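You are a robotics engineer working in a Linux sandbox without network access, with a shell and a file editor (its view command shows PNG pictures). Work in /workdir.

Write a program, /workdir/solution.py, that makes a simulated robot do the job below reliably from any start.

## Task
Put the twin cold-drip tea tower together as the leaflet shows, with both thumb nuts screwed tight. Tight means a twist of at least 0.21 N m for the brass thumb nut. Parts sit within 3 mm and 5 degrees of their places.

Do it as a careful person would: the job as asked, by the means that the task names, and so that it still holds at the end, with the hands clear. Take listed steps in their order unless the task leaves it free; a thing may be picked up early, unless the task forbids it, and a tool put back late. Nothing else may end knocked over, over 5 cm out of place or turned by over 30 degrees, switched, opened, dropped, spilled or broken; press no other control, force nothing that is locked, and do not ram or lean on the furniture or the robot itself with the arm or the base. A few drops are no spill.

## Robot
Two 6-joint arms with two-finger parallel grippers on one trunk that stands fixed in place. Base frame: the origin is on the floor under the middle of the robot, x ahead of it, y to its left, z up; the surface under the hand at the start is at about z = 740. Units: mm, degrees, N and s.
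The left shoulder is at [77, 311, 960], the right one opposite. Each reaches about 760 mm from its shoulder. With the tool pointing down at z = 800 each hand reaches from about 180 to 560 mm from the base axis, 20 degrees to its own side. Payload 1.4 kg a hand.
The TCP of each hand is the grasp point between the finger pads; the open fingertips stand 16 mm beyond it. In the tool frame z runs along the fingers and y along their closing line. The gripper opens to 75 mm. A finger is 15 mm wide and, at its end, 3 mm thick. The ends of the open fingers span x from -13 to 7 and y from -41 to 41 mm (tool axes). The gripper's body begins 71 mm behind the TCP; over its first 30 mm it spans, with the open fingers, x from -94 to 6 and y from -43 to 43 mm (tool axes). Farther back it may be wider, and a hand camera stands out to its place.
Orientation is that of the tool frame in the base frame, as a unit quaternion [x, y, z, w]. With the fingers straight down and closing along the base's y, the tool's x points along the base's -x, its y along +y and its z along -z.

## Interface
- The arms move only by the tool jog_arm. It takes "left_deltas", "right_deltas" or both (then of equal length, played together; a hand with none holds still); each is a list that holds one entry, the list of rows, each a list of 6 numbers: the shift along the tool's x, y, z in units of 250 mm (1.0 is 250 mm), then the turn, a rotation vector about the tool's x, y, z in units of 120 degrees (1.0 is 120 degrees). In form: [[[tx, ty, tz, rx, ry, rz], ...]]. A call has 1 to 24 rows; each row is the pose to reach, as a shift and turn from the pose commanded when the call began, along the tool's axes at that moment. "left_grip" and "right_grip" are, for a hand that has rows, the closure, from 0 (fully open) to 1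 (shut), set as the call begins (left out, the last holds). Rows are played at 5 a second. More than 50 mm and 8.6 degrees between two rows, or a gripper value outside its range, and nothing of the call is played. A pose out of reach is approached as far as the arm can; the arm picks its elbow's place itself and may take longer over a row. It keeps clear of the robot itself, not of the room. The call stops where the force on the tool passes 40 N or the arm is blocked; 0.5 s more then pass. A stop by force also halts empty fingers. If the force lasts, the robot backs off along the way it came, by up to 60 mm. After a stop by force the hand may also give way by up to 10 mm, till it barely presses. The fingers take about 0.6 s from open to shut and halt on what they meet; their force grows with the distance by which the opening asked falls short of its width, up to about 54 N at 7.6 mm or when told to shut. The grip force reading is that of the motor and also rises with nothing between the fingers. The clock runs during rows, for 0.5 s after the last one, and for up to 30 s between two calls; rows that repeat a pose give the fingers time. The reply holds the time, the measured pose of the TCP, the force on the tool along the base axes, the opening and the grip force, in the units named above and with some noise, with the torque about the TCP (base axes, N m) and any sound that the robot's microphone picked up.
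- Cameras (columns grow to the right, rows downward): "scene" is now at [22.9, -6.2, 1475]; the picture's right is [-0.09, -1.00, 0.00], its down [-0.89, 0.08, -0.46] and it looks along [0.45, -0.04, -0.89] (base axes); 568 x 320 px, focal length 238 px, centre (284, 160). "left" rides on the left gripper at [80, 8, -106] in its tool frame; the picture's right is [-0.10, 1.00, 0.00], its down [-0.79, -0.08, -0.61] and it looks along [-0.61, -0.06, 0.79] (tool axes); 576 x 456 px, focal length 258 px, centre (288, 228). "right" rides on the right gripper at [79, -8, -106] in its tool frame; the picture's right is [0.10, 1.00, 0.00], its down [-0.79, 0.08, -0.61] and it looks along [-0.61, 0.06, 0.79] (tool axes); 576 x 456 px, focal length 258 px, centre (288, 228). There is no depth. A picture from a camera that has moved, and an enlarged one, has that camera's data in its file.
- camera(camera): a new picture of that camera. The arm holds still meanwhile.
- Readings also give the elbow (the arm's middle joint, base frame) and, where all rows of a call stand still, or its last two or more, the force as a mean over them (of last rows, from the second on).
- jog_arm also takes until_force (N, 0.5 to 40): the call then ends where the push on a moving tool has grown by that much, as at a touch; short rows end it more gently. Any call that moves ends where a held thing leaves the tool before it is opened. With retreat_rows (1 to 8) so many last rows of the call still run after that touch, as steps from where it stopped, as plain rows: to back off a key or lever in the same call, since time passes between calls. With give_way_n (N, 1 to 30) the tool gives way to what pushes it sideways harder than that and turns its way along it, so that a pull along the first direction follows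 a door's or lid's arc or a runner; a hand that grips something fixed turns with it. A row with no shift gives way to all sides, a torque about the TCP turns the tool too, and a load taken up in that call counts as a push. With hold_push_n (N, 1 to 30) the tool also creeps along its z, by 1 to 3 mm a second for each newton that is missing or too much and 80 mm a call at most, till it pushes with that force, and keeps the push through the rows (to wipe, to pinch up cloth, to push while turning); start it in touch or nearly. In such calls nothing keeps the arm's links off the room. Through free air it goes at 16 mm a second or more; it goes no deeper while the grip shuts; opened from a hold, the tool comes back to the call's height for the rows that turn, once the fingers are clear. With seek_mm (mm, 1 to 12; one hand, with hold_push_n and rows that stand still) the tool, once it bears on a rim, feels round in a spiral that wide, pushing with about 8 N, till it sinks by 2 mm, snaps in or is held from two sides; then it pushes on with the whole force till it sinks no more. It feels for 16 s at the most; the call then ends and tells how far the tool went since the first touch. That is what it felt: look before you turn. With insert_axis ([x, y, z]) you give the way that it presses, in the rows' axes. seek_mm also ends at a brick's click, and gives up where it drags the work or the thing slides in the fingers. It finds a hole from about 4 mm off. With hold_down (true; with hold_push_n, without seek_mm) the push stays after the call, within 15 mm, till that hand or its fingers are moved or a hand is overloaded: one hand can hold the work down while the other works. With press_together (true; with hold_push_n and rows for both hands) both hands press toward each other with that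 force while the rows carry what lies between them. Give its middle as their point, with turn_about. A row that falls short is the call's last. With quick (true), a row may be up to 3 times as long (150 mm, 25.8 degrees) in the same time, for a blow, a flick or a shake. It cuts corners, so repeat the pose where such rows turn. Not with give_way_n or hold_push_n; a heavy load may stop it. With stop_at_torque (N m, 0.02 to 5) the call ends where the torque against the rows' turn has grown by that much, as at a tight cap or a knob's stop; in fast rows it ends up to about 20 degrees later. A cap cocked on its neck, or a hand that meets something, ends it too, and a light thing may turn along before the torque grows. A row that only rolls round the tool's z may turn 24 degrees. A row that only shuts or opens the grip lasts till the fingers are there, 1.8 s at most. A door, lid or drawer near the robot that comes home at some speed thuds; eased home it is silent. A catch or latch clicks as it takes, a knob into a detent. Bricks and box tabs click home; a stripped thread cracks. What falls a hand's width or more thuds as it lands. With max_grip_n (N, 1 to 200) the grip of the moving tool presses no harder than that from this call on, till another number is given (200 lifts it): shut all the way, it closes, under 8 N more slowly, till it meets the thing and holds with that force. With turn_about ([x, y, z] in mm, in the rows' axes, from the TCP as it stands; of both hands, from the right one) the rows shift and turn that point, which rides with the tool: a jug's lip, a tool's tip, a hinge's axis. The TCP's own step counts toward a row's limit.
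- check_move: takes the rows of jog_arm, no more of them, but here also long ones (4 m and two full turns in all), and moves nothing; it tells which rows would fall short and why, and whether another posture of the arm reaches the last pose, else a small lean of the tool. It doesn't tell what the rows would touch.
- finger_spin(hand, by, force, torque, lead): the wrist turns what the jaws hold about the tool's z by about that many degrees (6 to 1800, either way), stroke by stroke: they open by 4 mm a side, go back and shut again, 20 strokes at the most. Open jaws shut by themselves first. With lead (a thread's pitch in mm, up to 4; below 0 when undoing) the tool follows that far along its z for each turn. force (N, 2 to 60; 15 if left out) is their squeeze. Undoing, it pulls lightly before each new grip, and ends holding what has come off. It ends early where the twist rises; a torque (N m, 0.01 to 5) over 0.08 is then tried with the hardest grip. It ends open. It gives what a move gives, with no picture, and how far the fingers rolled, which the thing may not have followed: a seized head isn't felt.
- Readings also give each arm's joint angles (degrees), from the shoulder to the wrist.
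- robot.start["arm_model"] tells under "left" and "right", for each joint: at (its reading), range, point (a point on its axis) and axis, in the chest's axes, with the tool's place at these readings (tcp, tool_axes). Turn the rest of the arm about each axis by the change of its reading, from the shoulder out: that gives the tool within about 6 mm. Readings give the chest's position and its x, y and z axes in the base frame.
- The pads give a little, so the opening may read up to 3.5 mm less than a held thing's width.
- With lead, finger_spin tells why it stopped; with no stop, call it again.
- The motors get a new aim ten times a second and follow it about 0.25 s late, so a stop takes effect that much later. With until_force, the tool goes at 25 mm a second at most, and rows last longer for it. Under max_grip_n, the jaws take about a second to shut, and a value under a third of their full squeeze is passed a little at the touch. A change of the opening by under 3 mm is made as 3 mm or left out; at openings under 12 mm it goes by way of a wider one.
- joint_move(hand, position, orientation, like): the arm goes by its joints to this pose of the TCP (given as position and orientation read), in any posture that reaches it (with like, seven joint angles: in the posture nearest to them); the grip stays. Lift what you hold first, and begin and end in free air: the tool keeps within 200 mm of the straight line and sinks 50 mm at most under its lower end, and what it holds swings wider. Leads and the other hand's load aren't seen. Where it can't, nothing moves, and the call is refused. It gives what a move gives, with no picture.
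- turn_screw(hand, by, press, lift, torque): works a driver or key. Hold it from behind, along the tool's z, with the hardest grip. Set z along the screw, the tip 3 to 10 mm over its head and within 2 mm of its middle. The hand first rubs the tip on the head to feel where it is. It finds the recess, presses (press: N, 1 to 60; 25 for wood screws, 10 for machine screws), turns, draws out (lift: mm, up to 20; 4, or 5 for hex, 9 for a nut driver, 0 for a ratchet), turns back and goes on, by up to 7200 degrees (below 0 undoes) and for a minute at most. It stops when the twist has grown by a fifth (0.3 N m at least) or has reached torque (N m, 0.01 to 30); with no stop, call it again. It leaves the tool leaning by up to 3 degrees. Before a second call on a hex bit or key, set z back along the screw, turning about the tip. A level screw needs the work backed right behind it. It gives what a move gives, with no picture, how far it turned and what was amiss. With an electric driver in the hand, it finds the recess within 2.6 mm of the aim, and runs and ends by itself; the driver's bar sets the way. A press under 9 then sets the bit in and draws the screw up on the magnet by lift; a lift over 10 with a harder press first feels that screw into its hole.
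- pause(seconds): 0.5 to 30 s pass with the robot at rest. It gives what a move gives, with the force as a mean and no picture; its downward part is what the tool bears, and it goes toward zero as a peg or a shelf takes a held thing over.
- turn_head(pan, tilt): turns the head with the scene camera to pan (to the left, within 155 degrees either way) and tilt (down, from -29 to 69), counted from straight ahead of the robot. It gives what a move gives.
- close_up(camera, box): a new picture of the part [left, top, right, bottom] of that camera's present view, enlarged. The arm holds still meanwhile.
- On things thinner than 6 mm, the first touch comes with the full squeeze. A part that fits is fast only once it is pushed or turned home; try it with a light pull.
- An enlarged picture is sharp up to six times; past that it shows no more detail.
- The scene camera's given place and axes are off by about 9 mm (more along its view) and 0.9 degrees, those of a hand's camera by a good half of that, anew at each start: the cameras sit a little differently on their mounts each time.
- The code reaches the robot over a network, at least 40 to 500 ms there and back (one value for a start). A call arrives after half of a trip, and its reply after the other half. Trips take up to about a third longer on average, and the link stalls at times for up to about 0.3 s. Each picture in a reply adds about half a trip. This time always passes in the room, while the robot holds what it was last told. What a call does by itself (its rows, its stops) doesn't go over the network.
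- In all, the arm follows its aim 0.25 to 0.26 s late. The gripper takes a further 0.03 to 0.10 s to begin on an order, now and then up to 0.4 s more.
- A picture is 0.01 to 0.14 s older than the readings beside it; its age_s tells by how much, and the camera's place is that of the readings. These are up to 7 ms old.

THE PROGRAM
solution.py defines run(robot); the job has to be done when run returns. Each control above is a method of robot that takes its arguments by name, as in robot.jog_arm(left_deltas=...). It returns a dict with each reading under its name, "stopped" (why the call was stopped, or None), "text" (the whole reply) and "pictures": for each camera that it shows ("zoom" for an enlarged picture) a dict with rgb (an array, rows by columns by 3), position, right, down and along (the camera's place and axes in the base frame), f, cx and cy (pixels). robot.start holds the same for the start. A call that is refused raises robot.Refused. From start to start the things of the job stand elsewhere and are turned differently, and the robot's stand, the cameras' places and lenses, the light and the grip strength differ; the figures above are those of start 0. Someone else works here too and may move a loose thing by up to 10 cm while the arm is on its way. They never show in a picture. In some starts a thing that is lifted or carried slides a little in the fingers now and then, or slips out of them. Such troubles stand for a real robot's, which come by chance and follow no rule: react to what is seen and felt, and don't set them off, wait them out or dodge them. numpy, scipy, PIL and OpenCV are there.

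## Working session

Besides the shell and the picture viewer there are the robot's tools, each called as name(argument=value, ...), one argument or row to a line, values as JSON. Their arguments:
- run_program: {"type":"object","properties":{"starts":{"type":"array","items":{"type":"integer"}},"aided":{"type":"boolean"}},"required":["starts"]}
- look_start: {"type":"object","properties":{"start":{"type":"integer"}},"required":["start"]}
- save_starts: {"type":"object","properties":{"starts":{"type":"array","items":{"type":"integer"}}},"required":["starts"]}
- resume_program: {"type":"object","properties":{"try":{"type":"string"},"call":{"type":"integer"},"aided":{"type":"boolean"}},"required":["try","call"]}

Start 0 reads:
t: 0.0
left_position: [260.9, 463.4, 966.3]
left_orientation: [-0.001, 1.0, 0.011, 0.001]
left_contact_force: [-0.2, -0.4, -1.1]
left_moment: [-0.03, 0.0, 0.02]
left_width: 75.0
left_finger_force: 0.1
left_joint angles: [-33.1, 4.2, 0.0, 103.4, 71.6, 91.1, -33.0]
left_elbow: [93.0, 321.9, 1223.0]
right_position: [348.8, -187.1, 967.7]
right_orientation: [-0.001, 1.0, -0.002, 0.003]
right_contact_force: [-0.9, 0.4, -0.4]
right_moment: [-0.01, -0.04, 0.0]
right_width: 75.0
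right_finger_force: 0.0
right_joint angles: [18.9, 17.3, 0.0, 87.3, 75.2, 90.3, 18.8]
right_elbow: [153.0, -268.0, 1212.1]
chest position: [-0.3, 0.1, 959.7]
chest axes: [[1.0, 0.0, 0.0], [0.0, 1.0, 0.0], [0.0, 0.0, 1.0]]
head pan, tilt: [-5.2, 62.8]
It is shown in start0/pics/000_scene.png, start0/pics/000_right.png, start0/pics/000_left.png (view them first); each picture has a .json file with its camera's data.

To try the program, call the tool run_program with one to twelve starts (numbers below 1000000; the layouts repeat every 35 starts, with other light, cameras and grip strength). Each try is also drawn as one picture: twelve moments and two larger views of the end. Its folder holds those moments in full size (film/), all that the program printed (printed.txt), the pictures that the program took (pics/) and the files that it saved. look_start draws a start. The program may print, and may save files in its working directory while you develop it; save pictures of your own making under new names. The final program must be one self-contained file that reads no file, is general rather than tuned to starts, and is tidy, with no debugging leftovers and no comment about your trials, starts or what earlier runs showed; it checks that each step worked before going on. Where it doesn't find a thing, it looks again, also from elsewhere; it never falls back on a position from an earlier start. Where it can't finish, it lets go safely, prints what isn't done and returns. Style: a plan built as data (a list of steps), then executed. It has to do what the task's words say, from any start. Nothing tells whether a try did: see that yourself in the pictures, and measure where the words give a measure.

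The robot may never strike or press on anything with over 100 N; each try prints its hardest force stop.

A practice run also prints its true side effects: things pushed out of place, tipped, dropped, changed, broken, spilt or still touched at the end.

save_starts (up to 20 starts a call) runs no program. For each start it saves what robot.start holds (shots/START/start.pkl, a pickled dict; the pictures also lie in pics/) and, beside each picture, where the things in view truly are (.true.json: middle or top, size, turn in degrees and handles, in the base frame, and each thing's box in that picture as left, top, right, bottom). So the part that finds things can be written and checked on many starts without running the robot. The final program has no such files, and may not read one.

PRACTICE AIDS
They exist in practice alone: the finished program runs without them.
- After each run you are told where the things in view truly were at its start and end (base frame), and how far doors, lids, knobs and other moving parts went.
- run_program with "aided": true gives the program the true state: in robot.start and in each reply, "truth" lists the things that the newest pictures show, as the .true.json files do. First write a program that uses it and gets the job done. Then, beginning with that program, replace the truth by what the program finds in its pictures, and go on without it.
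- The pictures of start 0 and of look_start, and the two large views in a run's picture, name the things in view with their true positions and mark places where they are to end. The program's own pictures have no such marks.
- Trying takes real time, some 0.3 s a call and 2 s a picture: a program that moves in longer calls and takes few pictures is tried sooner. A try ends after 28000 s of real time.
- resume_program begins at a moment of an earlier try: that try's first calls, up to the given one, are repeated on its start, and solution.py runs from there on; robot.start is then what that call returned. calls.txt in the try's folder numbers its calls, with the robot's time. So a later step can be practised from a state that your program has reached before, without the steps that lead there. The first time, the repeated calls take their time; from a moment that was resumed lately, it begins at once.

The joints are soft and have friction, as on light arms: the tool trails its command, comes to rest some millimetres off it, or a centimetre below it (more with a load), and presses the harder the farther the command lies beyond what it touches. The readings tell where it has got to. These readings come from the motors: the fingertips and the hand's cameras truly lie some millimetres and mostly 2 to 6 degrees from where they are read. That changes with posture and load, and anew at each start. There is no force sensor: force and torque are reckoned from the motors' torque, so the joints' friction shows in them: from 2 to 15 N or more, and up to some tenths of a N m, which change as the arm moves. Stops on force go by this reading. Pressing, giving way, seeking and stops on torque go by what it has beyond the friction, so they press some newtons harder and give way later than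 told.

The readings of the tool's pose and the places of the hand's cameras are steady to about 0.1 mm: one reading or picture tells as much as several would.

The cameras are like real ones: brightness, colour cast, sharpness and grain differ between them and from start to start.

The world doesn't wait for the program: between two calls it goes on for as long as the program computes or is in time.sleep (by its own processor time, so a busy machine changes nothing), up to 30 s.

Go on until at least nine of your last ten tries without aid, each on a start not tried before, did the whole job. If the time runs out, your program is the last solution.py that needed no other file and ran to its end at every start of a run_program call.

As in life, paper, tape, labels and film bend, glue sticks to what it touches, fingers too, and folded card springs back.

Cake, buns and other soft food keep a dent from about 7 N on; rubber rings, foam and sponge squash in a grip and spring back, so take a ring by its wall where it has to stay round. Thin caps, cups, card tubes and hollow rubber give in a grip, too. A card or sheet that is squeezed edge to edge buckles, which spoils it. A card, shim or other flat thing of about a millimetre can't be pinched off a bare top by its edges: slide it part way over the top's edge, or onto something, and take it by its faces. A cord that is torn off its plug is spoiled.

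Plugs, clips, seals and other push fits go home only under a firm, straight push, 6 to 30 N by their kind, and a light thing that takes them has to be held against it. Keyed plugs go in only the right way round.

```bash
cd /workdir; ls -laR . | head -100; nproc; free -g; python3 -c "import numpy, scipy, cv2, PIL; print(numpy.__version__, scipy.__version__, cv2.__version__, PIL.__version__)"; python3 --version
```

```text
.:
total 16
drwxr-xr-x  4 agent agent 4096 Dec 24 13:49 .
drwxr-xr-x 22 root  root  4096 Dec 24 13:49 ..
drwxr-xr-x  2 agent agent 4096 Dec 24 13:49 pics
drwxr-xr-x  3 agent agent 4096 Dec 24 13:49 start0

./pics:
total 8
drwxr-xr-x 2 agent agent 4096 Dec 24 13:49 .
drwxr-xr-x 4 agent agent 4096 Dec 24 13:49 ..

./start0:
total 12
drwxr-xr-x 3 agent agent 4096 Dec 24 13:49 .
drwxr-xr-x 4 agent agent 4096 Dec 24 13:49 ..
drwxr-xr-x 2 agent agent 4096 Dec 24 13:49 pics

./start0/pics:
total 1068
drwxr-xr-x 2 agent agent   4096 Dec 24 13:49 .
drwxr-xr-x 3 agent agent   4096 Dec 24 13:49 ..
-rw-r--r-- 1 agent agent    196 Jan  1  1970 000_left.json
-rw-r--r-- 1 agent agent 330420 Jan  1  1970 000_left.png
-rw-r--r-- 1 agent agent    196 Jan  1  1970 000_right.json
-rw-r--r-- 1 agent agent 429717 Jan  1  1970 000_right.png
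-rw-r--r-- 1 agent agent    192 Jan  1  1970 000_scene.json
-rw-r--r-- 1 agent agent 308608 Jan  1  1970 000_scene.png
2
               total        used        free      shared  buff/cache   available
Mem:               3           0           3           0           0           3
Swap:              0           0           0
2.3.5 1.16.1 4.12.0 12.3.0
Python 3.13.15
```

View /workdir/start0/pics/000_scene.png

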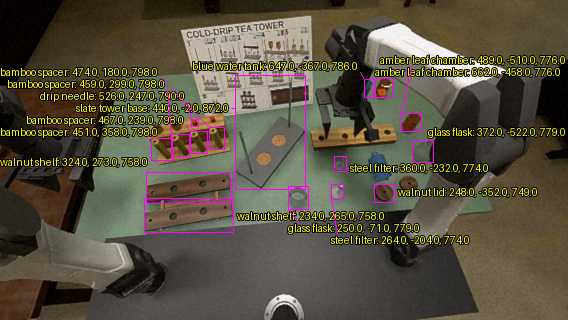

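View /workdir/start0/pics/000_right.png

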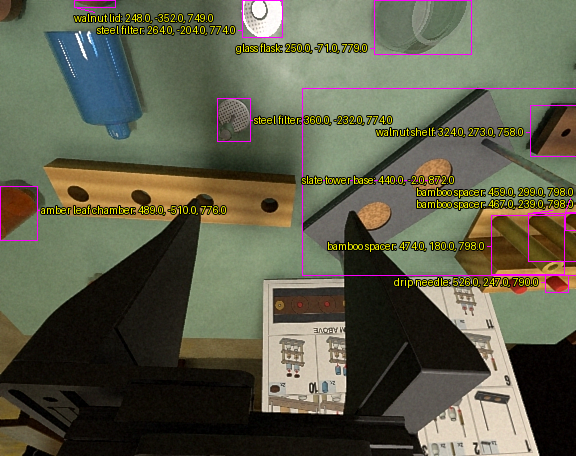

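View /workdir/start0/pics/000_left.png

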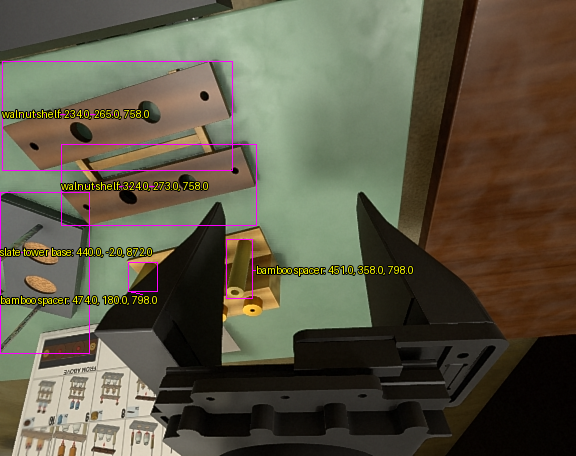

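```bash
cd /workdir; cat start0/pics/*.json; cat > solution.py <<'EOF'
import numpy as np
from PIL import Image
def run(robot):
    print({k:(v if k not in('pictures',) else list(v)) for k,v in robot.start.items()})
    r=robot.close_up(camera="scene", box=[175,10,320,120])
    print(r['text'])
    for i,b in enumerate([[175,15,250,70],[240,10,315,65],[180,60,255,115],[240,55,315,110]]):
        r=robot.close_up(camera="scene", box=b)
    r=robot.close_up(camera="scene", box=[140,100,240,175])
    r=robot.close_up(camera="scene", box=[140,160,240,240])
    r=robot.close_up(camera="scene", box=[225,70,325,215])
    r=robot.close_up(camera="scene", box=[320,130,440,215])
    r=robot.close_up(camera="scene", box=[340,70,440,145])
EOF
```

```text
{"position": [181.3, 469.6, 1072.4], "right": [0.0947, 0.9953, 0.023], "down": [0.7861, -0.0889, 0.6118], "along": [0.6109, -0.0399, -0.7907], "f": 258.5, "cx": 288.0, "cy": 228.0, "age_s": 0.038}{"position": [270.2, -193.7, 1072.6], "right": [-0.0995, 0.995, -0.005], "down": [0.7831, 0.0814, 0.6164], "along": [0.6137, 0.0575, -0.7874], "f": 258.5, "cx": 288.0, "cy": 228.0, "age_s": 0.026}{"position": [22.9, -6.2, 1475.0], "right": [-0.0898, -0.996, 0.0], "down": [-0.886, 0.0799, -0.4568], "along": [0.4549, -0.041, -0.8896], "f": 238.5, "cx": 284.0, "cy": 160.0, "age_s": 0.044}
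```

run_program(
  starts=[0],
  aided=true,
)

```text
start 0: the program ran to its end; ended at 4 s after 10 calls; force stops 0; side effects: none; picture: runs/001_start0/film.png
truly, at the start (base frame, mm): slate tower base middle [440.0, -2.0, 872.0], turned -40.0 degrees; walnut shelf middle [234.0, 265.0, 758.0], turned -85.0 degrees; walnut shelf middle [324.0, 273.0, 758.0], turned -85.0 degrees; bamboo spacer middle [451.0, 358.0, 798.0], turned -82.0 degrees; bamboo spacer middle [467.0, 239.0, 798.0], turned -82.0 degrees; glass flask middle [250.0, -71.0, 779.0], turned -9.0 degrees; amber leaf chamber middle [662.0, -458.0, 776.0], turned -46.0 degrees; steel filter middle [360.0, -232.0, 774.0], turned 120.0 degrees; blue water tank middle [647.0, -367.0, 786.0], turned 55.0 degrees; walnut lid middle [248.0, -352.0, 749.0], turned 17.0 degrees; drip needle middle [526.0, 247.0, 790.0], turned -82.0 degrees; bamboo spacer middle [459.0, 299.0, 798.0], turned -82.0 degrees; bamboo spacer middle [474.0, 180.0, 798.0], turned -82.0 degrees; glass flask middle [372.0, -522.0, 779.0], turned 97.0 degrees; amber leaf chamber middle [489.0, -510.0, 776.0], turned 68.0 degrees; steel filter middle [264.0, -204.0, 774.0], turned 105.0 degrees
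truly, at the end (base frame, mm): slate tower base middle [440.0, -2.0, 872.0], turned -40.0 degrees; walnut shelf middle [234.0, 265.0, 758.0], turned -85.0 degrees; walnut shelf middle [324.0, 273.0, 758.0], turned -85.0 degrees; bamboo spacer middle [451.0, 358.0, 798.0], turned -82.0 degrees; bamboo spacer middle [467.0, 239.0, 798.0], turned -82.0 degrees; glass flask middle [250.0, -71.0, 779.0], turned -9.0 degrees; amber leaf chamber middle [662.0, -458.0, 776.0], turned -46.0 degrees; steel filter middle [360.0, -232.0, 774.0], turned 120.0 degrees; blue water tank middle [647.0, -367.0, 786.0], turned 55.0 degrees; walnut lid middle [248.0, -352.0, 749.0], turned 17.0 degrees; drip needle middle [526.0, 247.0, 790.0], turned -82.0 degrees; bamboo spacer middle [459.0, 299.0, 798.0], turned -82.0 degrees; bamboo spacer middle [474.0, 180.0, 798.0], turned -82.0 degrees; glass flask middle [372.0, -522.0, 779.0], turned 97.0 degrees; amber leaf chamber middle [489.0, -510.0, 776.0], turned 68.0 degrees; steel filter middle [264.0, -204.0, 774.0], turned 105.0 degrees
ame': 'walnut lid', 'centre': [248.0, -352.0, 749.0], 'size': [57.0, 57.0, 19.0], 'yaw': 17.0, 'tilt': 0, 'foot_top_z': [740.0, 759.0]}, {'name': 'drip needle', 'centre': [526.0, 247.0, 790.0], 'size': [18.0, 18.0, 95.0], 'yaw': -82.0, 'tilt': 0, 'foot_top_z': [743.0, 838.0]}, {'name': 'bamboo spacer', 'centre': [459.0, 299.0, 798.0], 'size': [24.0, 24.0, 100.0], 'yaw': -82.0, 'tilt': 0, 'foot_top_z': [748.0, 848.0]}, {'name': 'bamboo spacer', 'centre': [474.0, 180.0, 798.0], 'size': [24.0, 24.0, 100.0], 'yaw': -82.0, 'tilt': 0, 'foot_top_z': [748.0, 848.0]}, {'name': 'glass flask', 'centre': [372.0, -522.0, 779.0], 'size': [58.0, 58.0, 79.0], 'yaw': 97.0, 'tilt': 0, 'foot_top_z': [740.0, 819.0]},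 {'name': 'amber leaf chamber', 'centre': [489.0, -510.0, 776.0], 'size': [46.0, 46.0, 72.0], 'yaw': 68.0, 'tilt': 0, 'foot_top_z': [740.0, 812.0]}, {'name': 'steel filter', 'centre': [264.0, -204.0, 774.0], 'size': [37.0, 37.0, 68.0], 'yaw': 105.0, 'tilt': 0, 'foot_top_z': [740.0, 808.0]}], 'pictures': ['scene', 'right', 'left'], 'arm_model': {'left': {'at': [-33.13, 4.24, 0.0, 103.35, 71.63, 91.06, -33.03], 'range': [[-148.0, 173.0], [-88.0, 118.0], [0.0, 0.0], [2.0, 175.0], [-88.0, 88.0], [2.0, 178.0], [-118.0, 118.0]], 'point': [[60.0, 300.0, -40.9], [76.8, 310.9, 0.0], [76.8, 310.9, 0.0], [93.1, 321.6, 263.3], [303.9, 459.1, 246.4], [337.8, 481.3, 173.0], [304.7, 460.5, 137.1]], 'axis': [[0.0, 0.0, -1.0], [-0.5465, 0.8375, 0.0], [0.0, 0.0, 0.0], [-0.5465, 0.8375, 0.0], [-0.5465, 0.8375, 0.0], [0.8374, 0.5464, 0.0135], [-0.0011, -0.0229, 0.9997]], 'slides': [False, False, False, False, False, False, False], 'tcp': [260.9, 463.4, 6.1], 'tool_axes': [[-1.0, -0.0018, -0.0012], [-0.0019, 0.9997, 0.0229], [0.0011, 0.0229, -0.9997]]}, 'right': {'at': [18.91, 17.31, 0.0, 87.31, 75.18, 90.33, 18.83], 'range': [[-148.0, 173.0], [-88.0, 118.0], [0.0, 0.0], [2.0, 175.0], [-88.0, 88.0], [2.0, 178.0], [-118.0, 118.0]], 'point': [[60.0, -300.0, -40.9], [78.9, -293.5, 0.0], [78.9, -293.5, 0.0], [153.2, -268.0, 252.0], [391.8, -186.3, 248.2], [429.4, -173.4, 174.4], [392.3, -186.4, 138.9]], 'axis': [[0.0, 0.0, 1.0], [-0.3241, 0.946, 0.0], [0.0, 0.0, 0.0], [-0.3241, 0.946, 0.0], [-0.3241, 0.946, 0.0], [-0.946, -0.3241, -0.0033], [0.005, -0.0043, -1.0]], 'slides': [False, False, False, False, False, False, False], 'tcp': [348.9, -187.0, 7.7], 'tool_axes': [[-1.0, -0.0013, -0.005], [-0.0013, 1.0, -0.0043], [0.005, -0.0043, -1.0]]}}}
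2.91 times; it has an f, cx and cy of its own
```

save_starts(
  starts=[0,1,2,3,4,5,6,7,8,9,10,11,12,13,14,15,16,17,18,19],
)

```text
shots/0: start.pkl, pics/000_scene.true.json, pics/000_right.true.json, pics/000_left.true.json
shots/1: start.pkl, pics/000_scene.true.json, pics/000_right.true.json, pics/000_left.true.json
shots/2: start.pkl, pics/000_scene.true.json, pics/000_right.true.json, pics/000_left.true.json
shots/3: start.pkl, pics/000_scene.true.json, pics/000_right.true.json, pics/000_left.true.json
shots/4: start.pkl, pics/000_scene.true.json, pics/000_right.true.json, pics/000_left.true.json
shots/5: start.pkl, pics/000_scene.true.json, pics/000_right.true.json, pics/000_left.true.json
shots/6: start.pkl, pics/000_scene.true.json, pics/000_right.true.json, pics/000_left.true.json
shots/7: start.pkl, pics/000_scene.true.json, pics/000_right.true.json, pics/000_left.true.json
shots/8: start.pkl, pics/000_scene.true.json, pics/000_right.true.json, pics/000_left.true.json
shots/9: start.pkl, pics/000_scene.true.json, pics/000_right.true.json, pics/000_left.true.json
shots/10: start.pkl, pics/000_scene.true.json, pics/000_right.true.json, pics/000_left.true.json
shots/11: start.pkl, pics/000_scene.true.json, pics/000_right.true.json, pics/000_left.true.json
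shots/12: start.pkl, pics/000_scene.true.json, pics/000_right.true.json, pics/000_left.true.json
shots/13: start.pkl, pics/000_scene.true.json, pics/000_right.true.json, pics/000_left.true.json
shots/14: start.pkl, pics/000_scene.true.json, pics/000_right.true.json, pics/000_left.true.json
shots/15: start.pkl, pics/000_scene.true.json, pics/000_right.true.json, pics/000_left.true.json
shots/16: start.pkl, pics/000_scene.true.json, pics/000_right.true.json, pics/000_left.true.json
shots/17: start.pkl, pics/000_scene.true.json, pics/000_right.true.json, pics/000_left.true.json
shots/18: start.pkl, pics/000_scene.true.json, pics/000_right.true.json, pics/000_left.true.json
shots/19: start.pkl, pics/000_scene.true.json, pics/000_right.true.json, pics/000_left.true.json
```

```bash
cd /workdir; ls -R runs/001_start0; cat runs/001_start0/calls.txt; head -c 6000 runs/001_start0/printed.txt; echo; cat shots/0/pics/000_scene.true.json; ls shots/0/pics
```

```text
runs/001_start0:
calls.txt
film
film.png
pics
printed.txt
solution.py

runs/001_start0/film:
00_0s.png
01_0s.png
02_0s.png
03_0s.png
04_0s.png
05_0s.png
06_4s.png
07_4s.png
08_4s.png
09_4s.png
10_4s.png
11_4s.png

runs/001_start0/pics:
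000_left.json
000_left.png
000_right.json
000_right.png
000_scene.json
000_scene.png
001_zoom.json
001_zoom.png
002_zoom.json
002_zoom.png
003_zoom.json
003_zoom.png
004_zoom.json
004_zoom.png
005_zoom.json
005_zoom.png
006_zoom.json
006_zoom.png
007_zoom.json
007_zoom.png
008_zoom.json
008_zoom.png
009_zoom.json
009_zoom.png
010_zoom.json
010_zoom.png
1 0.1 s close_up
2 0.5 s close_up
3 0.9 s close_up
4 1.2 s close_up
5 1.6 s close_up
6 1.9 s close_up
7 2.3 s close_up
8 2.7 s close_up
9 3.0 s close_up
10 3.4 s close_up
{'stopped': None, 'text': 't: 0.0\nleft_position: [260.9, 463.4, 966.3]\nleft_orientation: [-0.001, 1.0, 0.011, 0.001]\nleft_contact_force: [-0.2, -0.4, -1.1]\nleft_moment: [-0.03, 0.0, 0.02]\nleft_width: 75.0\nleft_finger_force: 0.1\nleft_joint angles: [-33.1, 4.2, 0.0, 103.4, 71.6, 91.1, -33.0]\nleft_elbow: [93.0, 321.9, 1223.0]\nright_position: [348.8, -187.1, 967.7]\nright_orientation: [-0.001, 1.0, -0.002, 0.003]\nright_contact_force: [-0.9, 0.4, -0.4]\nright_moment: [-0.01, -0.04, 0.0]\nright_width: 75.0\nright_finger_force: 0.0\nright_joint angles: [18.9, 17.3, 0.0, 87.3, 75.2, 90.3, 18.8]\nright_elbow: [153.0, -268.0, 1212.1]\nchest position: [-0.3, 0.1, 959.7]\nchest axes: [[1.0, 0.0, 0.0], [0.0, 1.0, 0.0], [0.0, 0.0, 1.0]]\nhead pan, tilt: [-5.2, 62.8]', 't': 0.0, 'left_position': [260.9, 463.4, 966.3], 'left_orientation': [-0.001, 1.0, 0.011, 0.001], 'left_contact_force': [-0.2, -0.4, -1.1], 'left_moment': [-0.03, 0.0, 0.02], 'left_width': 75.0, 'left_finger_force': 0.1, 'left_joint angles': [-33.1, 4.2, 0.0, 103.4, 71.6, 91.1, -33.0], 'left_elbow': [93.0, 321.9, 1223.0], 'right_position': [348.8, -187.1, 967.7], 'right_orientation': [-0.001, 1.0, -0.002, 0.003], 'right_contact_force': [-0.9, 0.4, -0.4], 'right_moment': [-0.01, -0.04, 0.0], 'right_width':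 75.0, 'right_finger_force': 0.0, 'right_joint angles': [18.9, 17.3, 0.0, 87.3, 75.2, 90.3, 18.8], 'right_elbow': [153.0, -268.0, 1212.1], 'chest position': [-0.3, 0.1, 959.7], 'chest axes': [[1.0, 0.0, 0.0], [0.0, 1.0, 0.0], [0.0, 0.0, 1.0]], 'head pan, tilt': [-5.2, 62.8], 'truth': [{'name': 'slate tower base', 'centre': [440.0, -2.0, 872.0], 'size': [270.0, 110.0, 264.0], 'yaw': -40.0, 'tilt': 0, 'foot_top_z': [740.0, 1004.0]}, {'name': 'walnut shelf', 'centre': [234.0, 265.0, 758.0], 'size': [260.0, 56.0, 12.0], 'yaw': -85.0, 'tilt': 0, 'foot_top_z': [752.0, 764.0]}, {'name': 'walnut shelf', 'centre': [324.0, 273.0, 758.0], 'size': [260.0, 56.0, 12.0], 'yaw': -85.0, 'tilt': 0, 'foot_top_z': [752.0, 764.0]}, {'name': 'bamboo spacer', 'centre': [451.0, 358.0, 798.0], 'size': [24.0, 24.0, 100.0], 'yaw': -82.0, 'tilt': 0, 'foot_top_z': [748.0, 848.0]}, {'name': 'bamboo spacer', 'centre': [467.0, 239.0, 798.0], 'size': [24.0, 24.0, 100.0], 'yaw': -82.0, 'tilt': 0, 'foot_top_z': [748.0, 848.0]}, {'name': 'glass flask', 'centre': [250.0, -71.0, 779.0], 'size': [58.0, 58.0, 79.0], 'yaw': -9.0, 'tilt': 0, 'foot_top_z': [740.0, 819.0]}, {'name': 'amber leaf chamber', 'centre': [662.0, -458.0, 776.0], 'size': [46.0, 46.0, 72.0], 'yaw': -46.0, 'tilt': 0, 'foot_top_z': [740.0, 812.0]}, {'name': 'steel filter', 'centre': [360.0, -232.0, 774.0], 'size': [37.0, 37.0, 68.0], 'yaw': 120.0, 'tilt': 0, 'foot_top_z': [740.0, 808.0]}, {'name': 'blue water tank', 'centre': [647.0, -367.0, 786.0], 'size': [56.0, 56.0, 92.0], 'yaw': 55.0, 'tilt': 0, 'foot_top_z': [740.0, 832.0]}, {'name': 'walnut lid', 'centre': [248.0, -352.0, 749.0], 'size': [57.0, 57.0, 19.0], 'yaw': 17.0, 'tilt': 0, 'foot_top_z': [740.0, 759.0]}, {'name': 'drip needle', 'centre': [526.0, 247.0, 790.0], 'size': [18.0, 18.0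, 95.0], 'yaw': -82.0, 'tilt': 0, 'foot_top_z': [743.0, 838.0]}, {'name': 'bamboo spacer', 'centre': [459.0, 299.0, 798.0], 'size': [24.0, 24.0, 100.0], 'yaw': -82.0, 'tilt': 0, 'foot_top_z': [748.0, 848.0]}, {'name': 'bamboo spacer', 'centre': [474.0, 180.0, 798.0], 'size': [24.0, 24.0, 100.0], 'yaw': -82.0, 'tilt': 0, 'foot_top_z': [748.0, 848.0]}, {'name': 'glass flask', 'centre': [372.0, -522.0, 779.0], 'size': [58.0, 58.0, 79.0], 'yaw': 97.0, 'tilt': 0, 'foot_top_z': [740.0, 819.0]}, {'name': 'amber leaf chamber', 'centre': [489.0, -510.0, 776.0], 'size': [46.0, 46.0, 72.0], 'yaw': 68.0, 'tilt': 0, 'foot_top_z': [740.0, 812.0]}, {'name': 'steel filter', 'centre': [264.0, -204.0, 774.0], 'size': [37.0, 37.0, 68.0], 'yaw': 105.0, 'tilt': 0, 'foot_top_z': [740.0, 808.0]}], 'pictures': ['scene', 'right', 'left'], 'arm_model': {'left': {'at': [-33.13, 4.24, 0.0, 103.35, 71.63, 91.06, -33.03], 'range': [[-148.0, 173.0], [-88.0, 118.0], [0.0, 0.0], [2.0, 175.0], [-88.0, 88.0], [2.0, 178.0], [-118.0, 118.0]], 'point': [[60.0, 300.0, -40.9], [76.8, 310.9, 0.0], [76.8, 310.9, 0.0], [93.1, 321.6, 263.3], [303.9, 459.1, 246.4], [337.8, 481.3, 173.0], [304.7, 460.5, 137.1]], 'axis': [[0.0, 0.0, -1.0], [-0.5465, 0.8375, 0.0], [0.0, 0.0, 0.0], [-0.5465, 0.8375, 0.0], [-0.5465, 0.8375, 0.0], [0.8374, 0.5464, 0.0135], [-0.0011, -0.0229, 0.9997]], 'slides': [False, False, False, False, False, False, False], 'tcp': [260.9, 463.4, 6.1], 'tool_axes': [[-1.0, -0.0018, -0.0012], [-0.0019, 0.9997, 0.0229], [0.0011, 0.0229, -0.9997]]}, 'right': {'at': [18.91, 17.31, 0.0, 87.31, 75.18, 90.33, 18.83], 'range': [[-148.0, 173.0], [-88.0, 118.0], [0.0, 0.0], [2.0, 175.0], [-88.0, 88.0], [2.0, 178.0], [-118.0, 118.0]], 'point': [[60.0, -300.0, -40.9], [78.9, -293.5, 0.0], [78.9, -293.5, 0.0], [153.2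, -268.0, 252.0], [391.8, -186.3, 248.2], [429.4, -173.4, 174.4], [392.3, -186.4, 138.9]], 'axis': [[0.0, 0.0, 1.0], [-0.3241, 0.946, 0.0], [0.0, 0.0, 0.0], [-0.3241, 0.946, 0.0], [-0.3241, 0.946, 0.0], [-0.946, -0.3241, -0.0033], [0.005, -0.0043, -1.0]], 'slides': [False, False, False, False, False, False, False], 'tcp': [348.9, -187.0, 7.7], 'tool_axes': [[-1.0, -0.0013, -0.005], [-0.0013, 1.0, -0.0043], [0.005, -0.0043, -1.0]]}}}
2.91 times; it has an f, cx and cy of its own

{"time_s": 0.0, "things": [{"name": "slate tower base", "centre": [440.0, -2.0, 872.0], "size": [270.0, 110.0, 264.0], "yaw": -40.0, "tilt": 0, "foot_top_z": [740.0, 1004.0], "box": [235, 75, 305, 189]}, {"name": "walnut shelf", "centre": [234.0, 265.0, 758.0], "size": [260.0, 56.0, 12.0], "yaw": -85.0, "tilt": 0, "foot_top_z": [752.0, 764.0], "box": [144, 198, 233, 232]}, {"name": "walnut shelf", "centre": [324.0, 273.0, 758.0], "size": [260.0, 56.0, 12.0], "yaw": -85.0, "tilt": 0, "foot_top_z": [752.0, 764.0], "box": [146, 172, 230, 203]}, {"name": "bamboo spacer", "centre": [451.0, 358.0, 798.0], "size": [24.0, 24.0, 100.0], "yaw": -82.0, "tilt": 0, "foot_top_z": [748.0, 848.0], "box": [151, 138, 172, 160]}, {"name": "bamboo spacer", "centre": [467.0, 239.0, 798.0], "size": [24.0, 24.0, 100.0], "yaw": -82.0, "tilt": 0, "foot_top_z": [748.0, 848.0], "box": [190, 131, 207, 153]}, {"name": "glass flask", "centre": [250.0, -71.0, 779.0], "size": [58.0, 58.0, 79.0], "yaw": -9.0, "tilt": 0, "foot_top_z": [740.0, 819.0], "box": [288, 186, 308, 209]}, {"name": "amber leaf chamber", "centre": [662.0, -458.0, 776.0], "size": [46.0, 46.0, 72.0], "yaw": -46.0, "tilt": 0, "foot_top_z": [740.0, 812.0], "box": [375, 78, 392, 97]}, {"name": "steel filter", "centre": [360.0, -232.0, 774.0], "size": [37.0, 37.0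, 68.0], "yaw": 120.0, "tilt": 0, "foot_top_z": [740.0, 808.0], "box": [334, 156, 346, 171]}, {"name": "blue water tank", "centre": [647.0, -367.0, 786.0], "size": [56.0, 56.0, 92.0], "yaw": 55.0, "tilt": 0, "foot_top_z": [740.0, 832.0], "box": [364, 79, 373, 97]}, {"name": "walnut lid", "centre": [248.0, -352.0, 749.0], "size": [57.0, 57.0, 19.0], "yaw": 17.0, "tilt": 0, "foot_top_z": [740.0, 759.0], "box": [374, 184, 394, 202]}, {"name": "drip needle", "centre": [526.0, 247.0, 790.0], "size": [18.0, 18.0, 95.0], "yaw": -82.0, "tilt": 0, "foot_top_z": [743.0, 838.0], "box": [191, 119, 198, 126]}, {"name": "bamboo spacer", "centre": [459.0, 299.0, 798.0], "size": [24.0, 24.0, 100.0], "yaw": -82.0, "tilt": 0, "foot_top_z": [748.0, 848.0], "box": [171, 134, 189, 156]}, {"name": "bamboo spacer", "centre": [474.0, 180.0, 798.0], "size": [24.0, 24.0, 100.0], "yaw": -82.0, "tilt": 0, "foot_top_z": [748.0, 848.0], "box": [209, 127, 224, 149]}, {"name": "glass flask", "centre": [372.0, -522.0, 779.0], "size": [58.0, 58.0, 79.0], "yaw": 97.0, "tilt": 0, "foot_top_z": [740.0, 819.0], "box": [412, 140, 433, 162]}, {"name": "amber leaf chamber", "centre": [489.0, -510.0, 776.0], "size": [46.0, 46.0, 72.0], "yaw": 68.0, "tilt": 0, "foot_top_z": [740.0, 812.0], "box": [401, 113, 421, 131]}, {"name": "steel filter", "centre": [264.0, -204.0, 774.0], "size": [37.0, 37.0, 68.0], "yaw": 105.0, "tilt": 0, "foot_top_z": [740.0, 808.0], "box": [331, 184, 343, 199]}]}000_left.json
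000_left.png
000_left.true.json
000_right.json
000_right.png
000_right.true.json
000_scene.json
000_scene.png
000_scene.true.json
```

View /workdir/runs/001_start0/film.png

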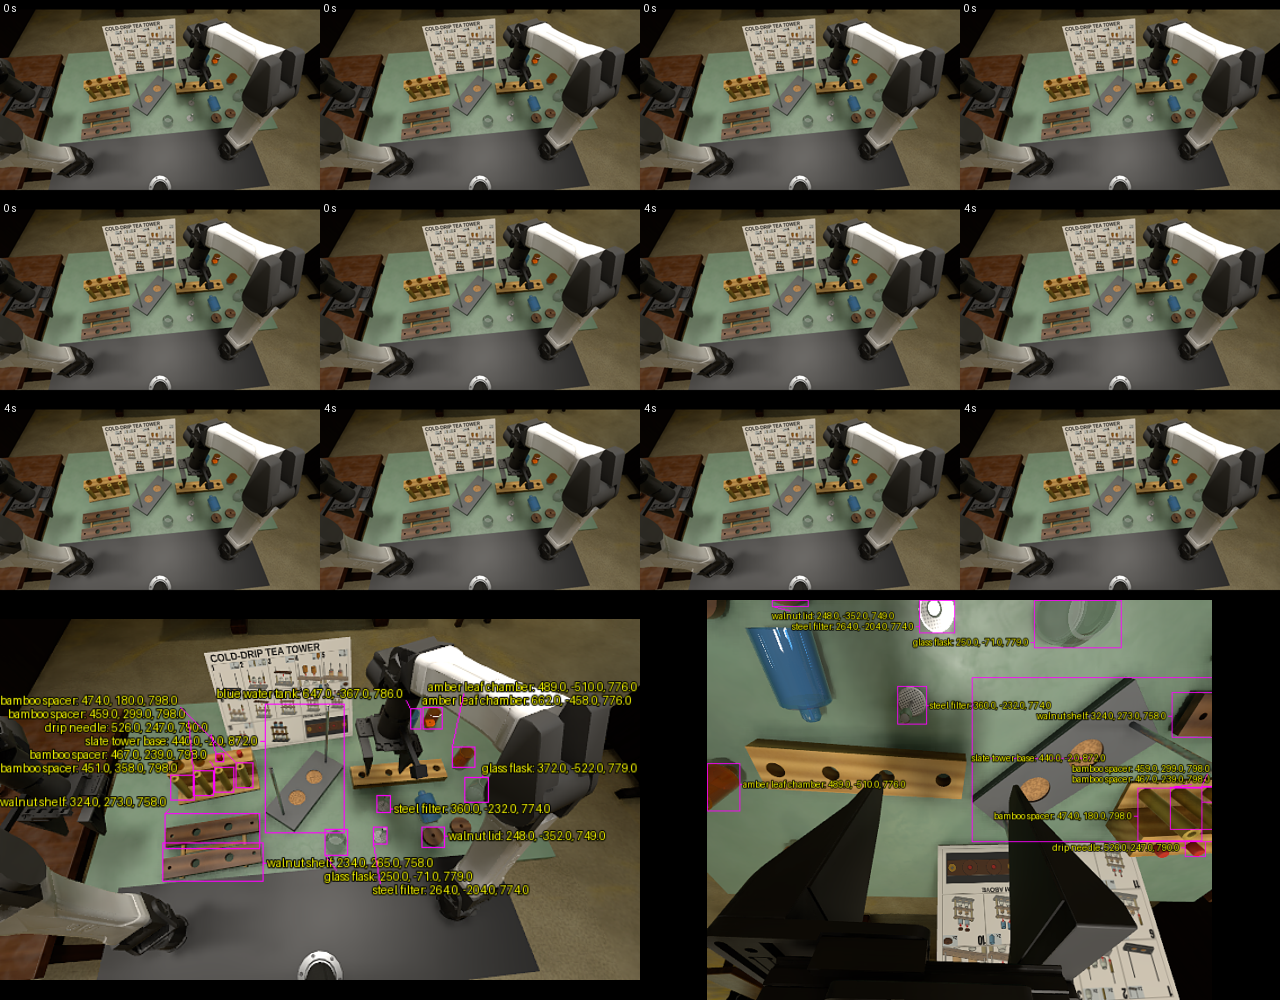

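View /workdir/runs/001_start0/pics/001_zoom.png

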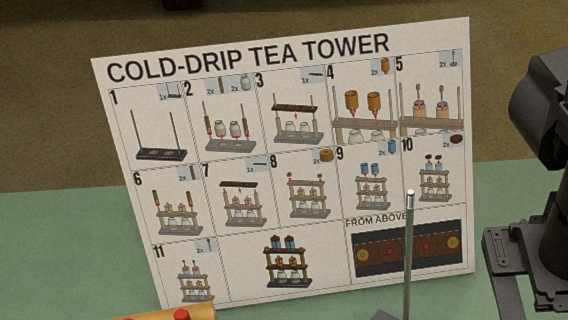

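```bash
cd /workdir; python3 -c "
from PIL import Image
ims=[Image.open(f'runs/001_start0/pics/{i:03d}_zoom.png') for i in range(2,11)]
print([i.size for i in ims])
W=Image.new('RGB',(1140,900))
for k in range(4): W.paste(ims[k],((k%2)*570,(k//2)*450))
W.save('/tmp/a.png')
W=Image.new('RGB',(1710,900))
for k in range(5): W.paste(ims[k+4],((k%3)*570,(k//3)*450))
W.save('/tmp/b.png')
"; cat runs/001_start0/pics/002_zoom.json
```

```text
[(568, 320), (568, 320), (568, 320), (568, 320), (568, 320), (568, 320), (568, 320), (568, 320), (568, 320)]
{"position": [22.9, -6.2, 1475.0], "right": [-0.0898, -0.996, 0.0], "down": [-0.886, 0.0799, -0.4568], "along": [0.4549, -0.041, -0.8896], "f": 1387.6, "cx": 700.0, "cy": 843.6, "age_s": 0.032}
```

View /tmp/a.png

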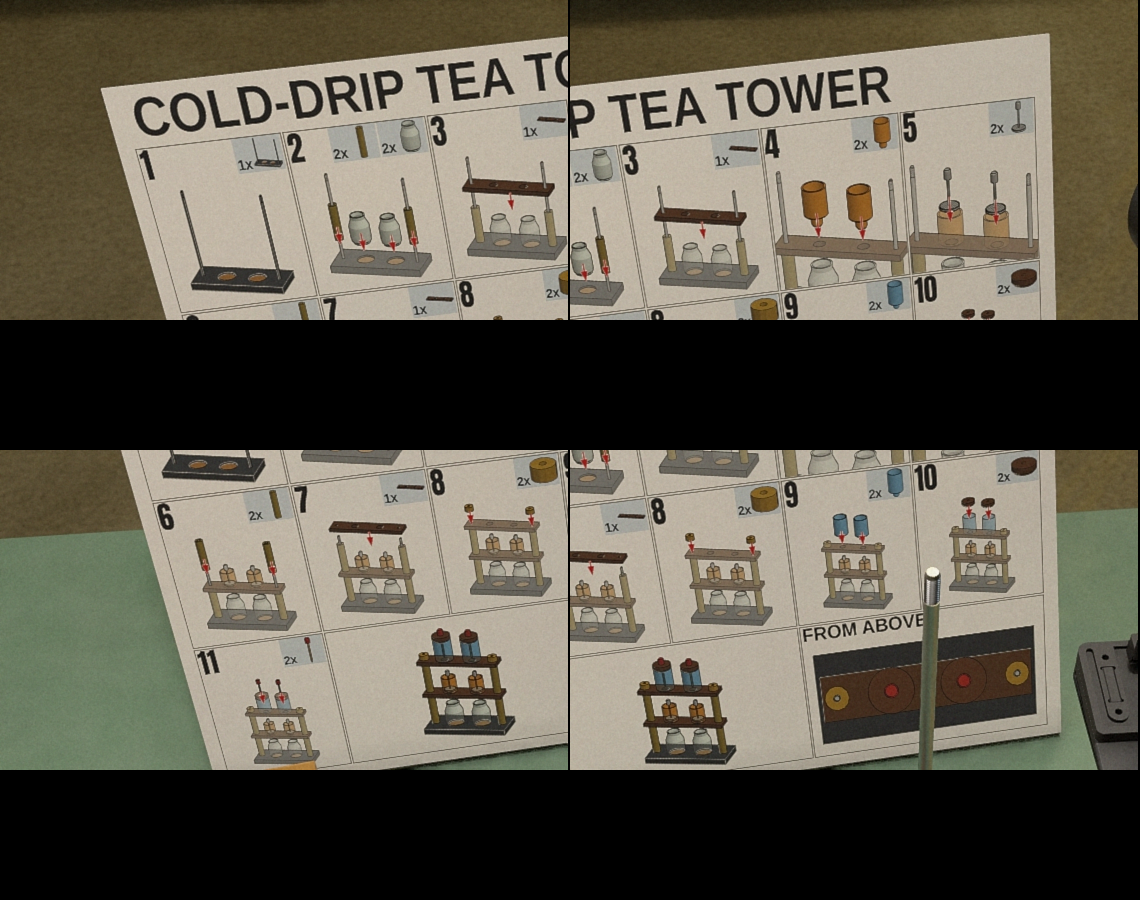

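View /tmp/b.png

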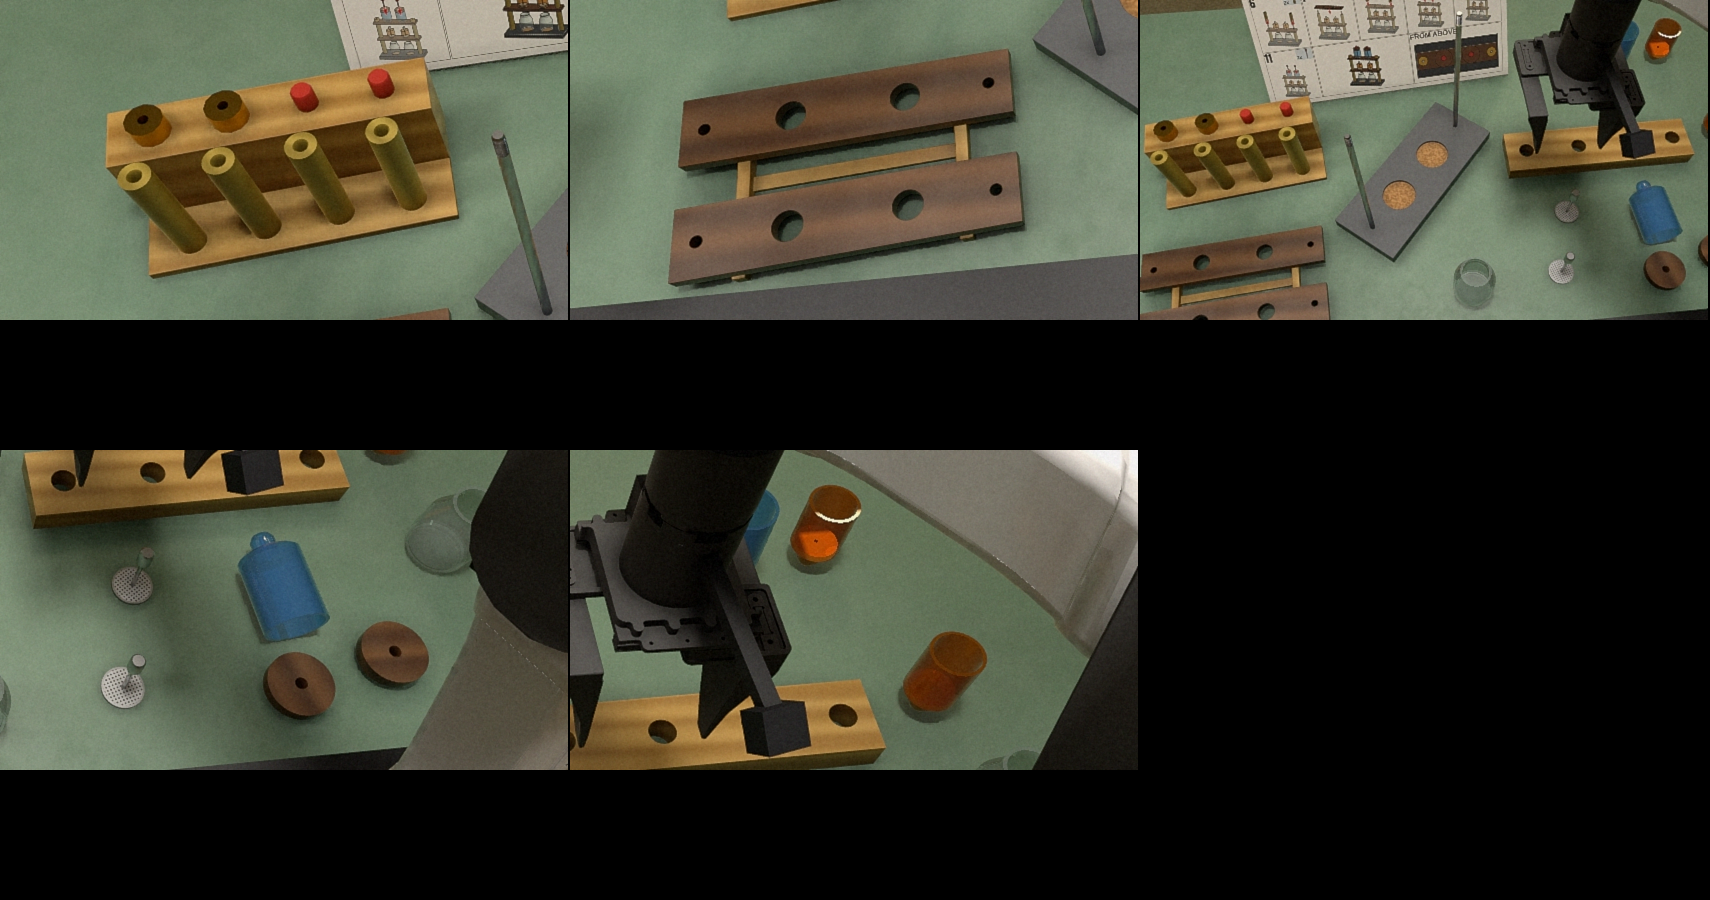

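save_starts(
  starts=[20,21,22,23,24,25,26,27,28,29,30,31,32,33,34],
)

```text
shots/20: start.pkl, pics/000_scene.true.json, pics/000_right.true.json, pics/000_left.true.json
shots/21: start.pkl, pics/000_scene.true.json, pics/000_right.true.json, pics/000_left.true.json
shots/22: start.pkl, pics/000_scene.true.json, pics/000_right.true.json, pics/000_left.true.json
shots/23: start.pkl, pics/000_scene.true.json, pics/000_right.true.json, pics/000_left.true.json
shots/24: start.pkl, pics/000_scene.true.json, pics/000_right.true.json, pics/000_left.true.json
shots/25: start.pkl, pics/000_scene.true.json, pics/000_right.true.json, pics/000_left.true.json
shots/26: start.pkl, pics/000_scene.true.json, pics/000_right.true.json, pics/000_left.true.json
shots/27: start.pkl, pics/000_scene.true.json, pics/000_right.true.json, pics/000_left.true.json
shots/28: start.pkl, pics/000_scene.true.json, pics/000_right.true.json, pics/000_left.true.json
shots/29: start.pkl, pics/000_scene.true.json, pics/000_right.true.json, pics/000_left.true.json
shots/30: start.pkl, pics/000_scene.true.json, pics/000_right.true.json, pics/000_left.true.json
shots/31: start.pkl, pics/000_scene.true.json, pics/000_right.true.json, pics/000_left.true.json
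shots/32: start.pkl, pics/000_scene.true.json, pics/000_right.true.json, pics/000_left.true.json
shots/33: start.pkl, pics/000_scene.true.json, pics/000_right.true.json, pics/000_left.true.json
shots/34: start.pkl, pics/000_scene.true.json, pics/000_right.true.json, pics/000_left.true.json
```

```bash
cd /workdir; python3 -c "
from PIL import Image, ImageDraw
for p in range(2):
  W=Image.new('RGB',(568*3,320*4))
  for k in range(12):
    s=p*12+k
    if s>=20: continue
    im=Image.open(f'shots/{s}/pics/000_scene.png').convert('RGB'); ImageDraw.Draw(im).text((5,5),str(s),fill='yellow')
    W.paste(im,((k%3)*568,(k//3)*320))
  W.save(f'/tmp/m{p}.png')
"
```

```text
(no output)
```

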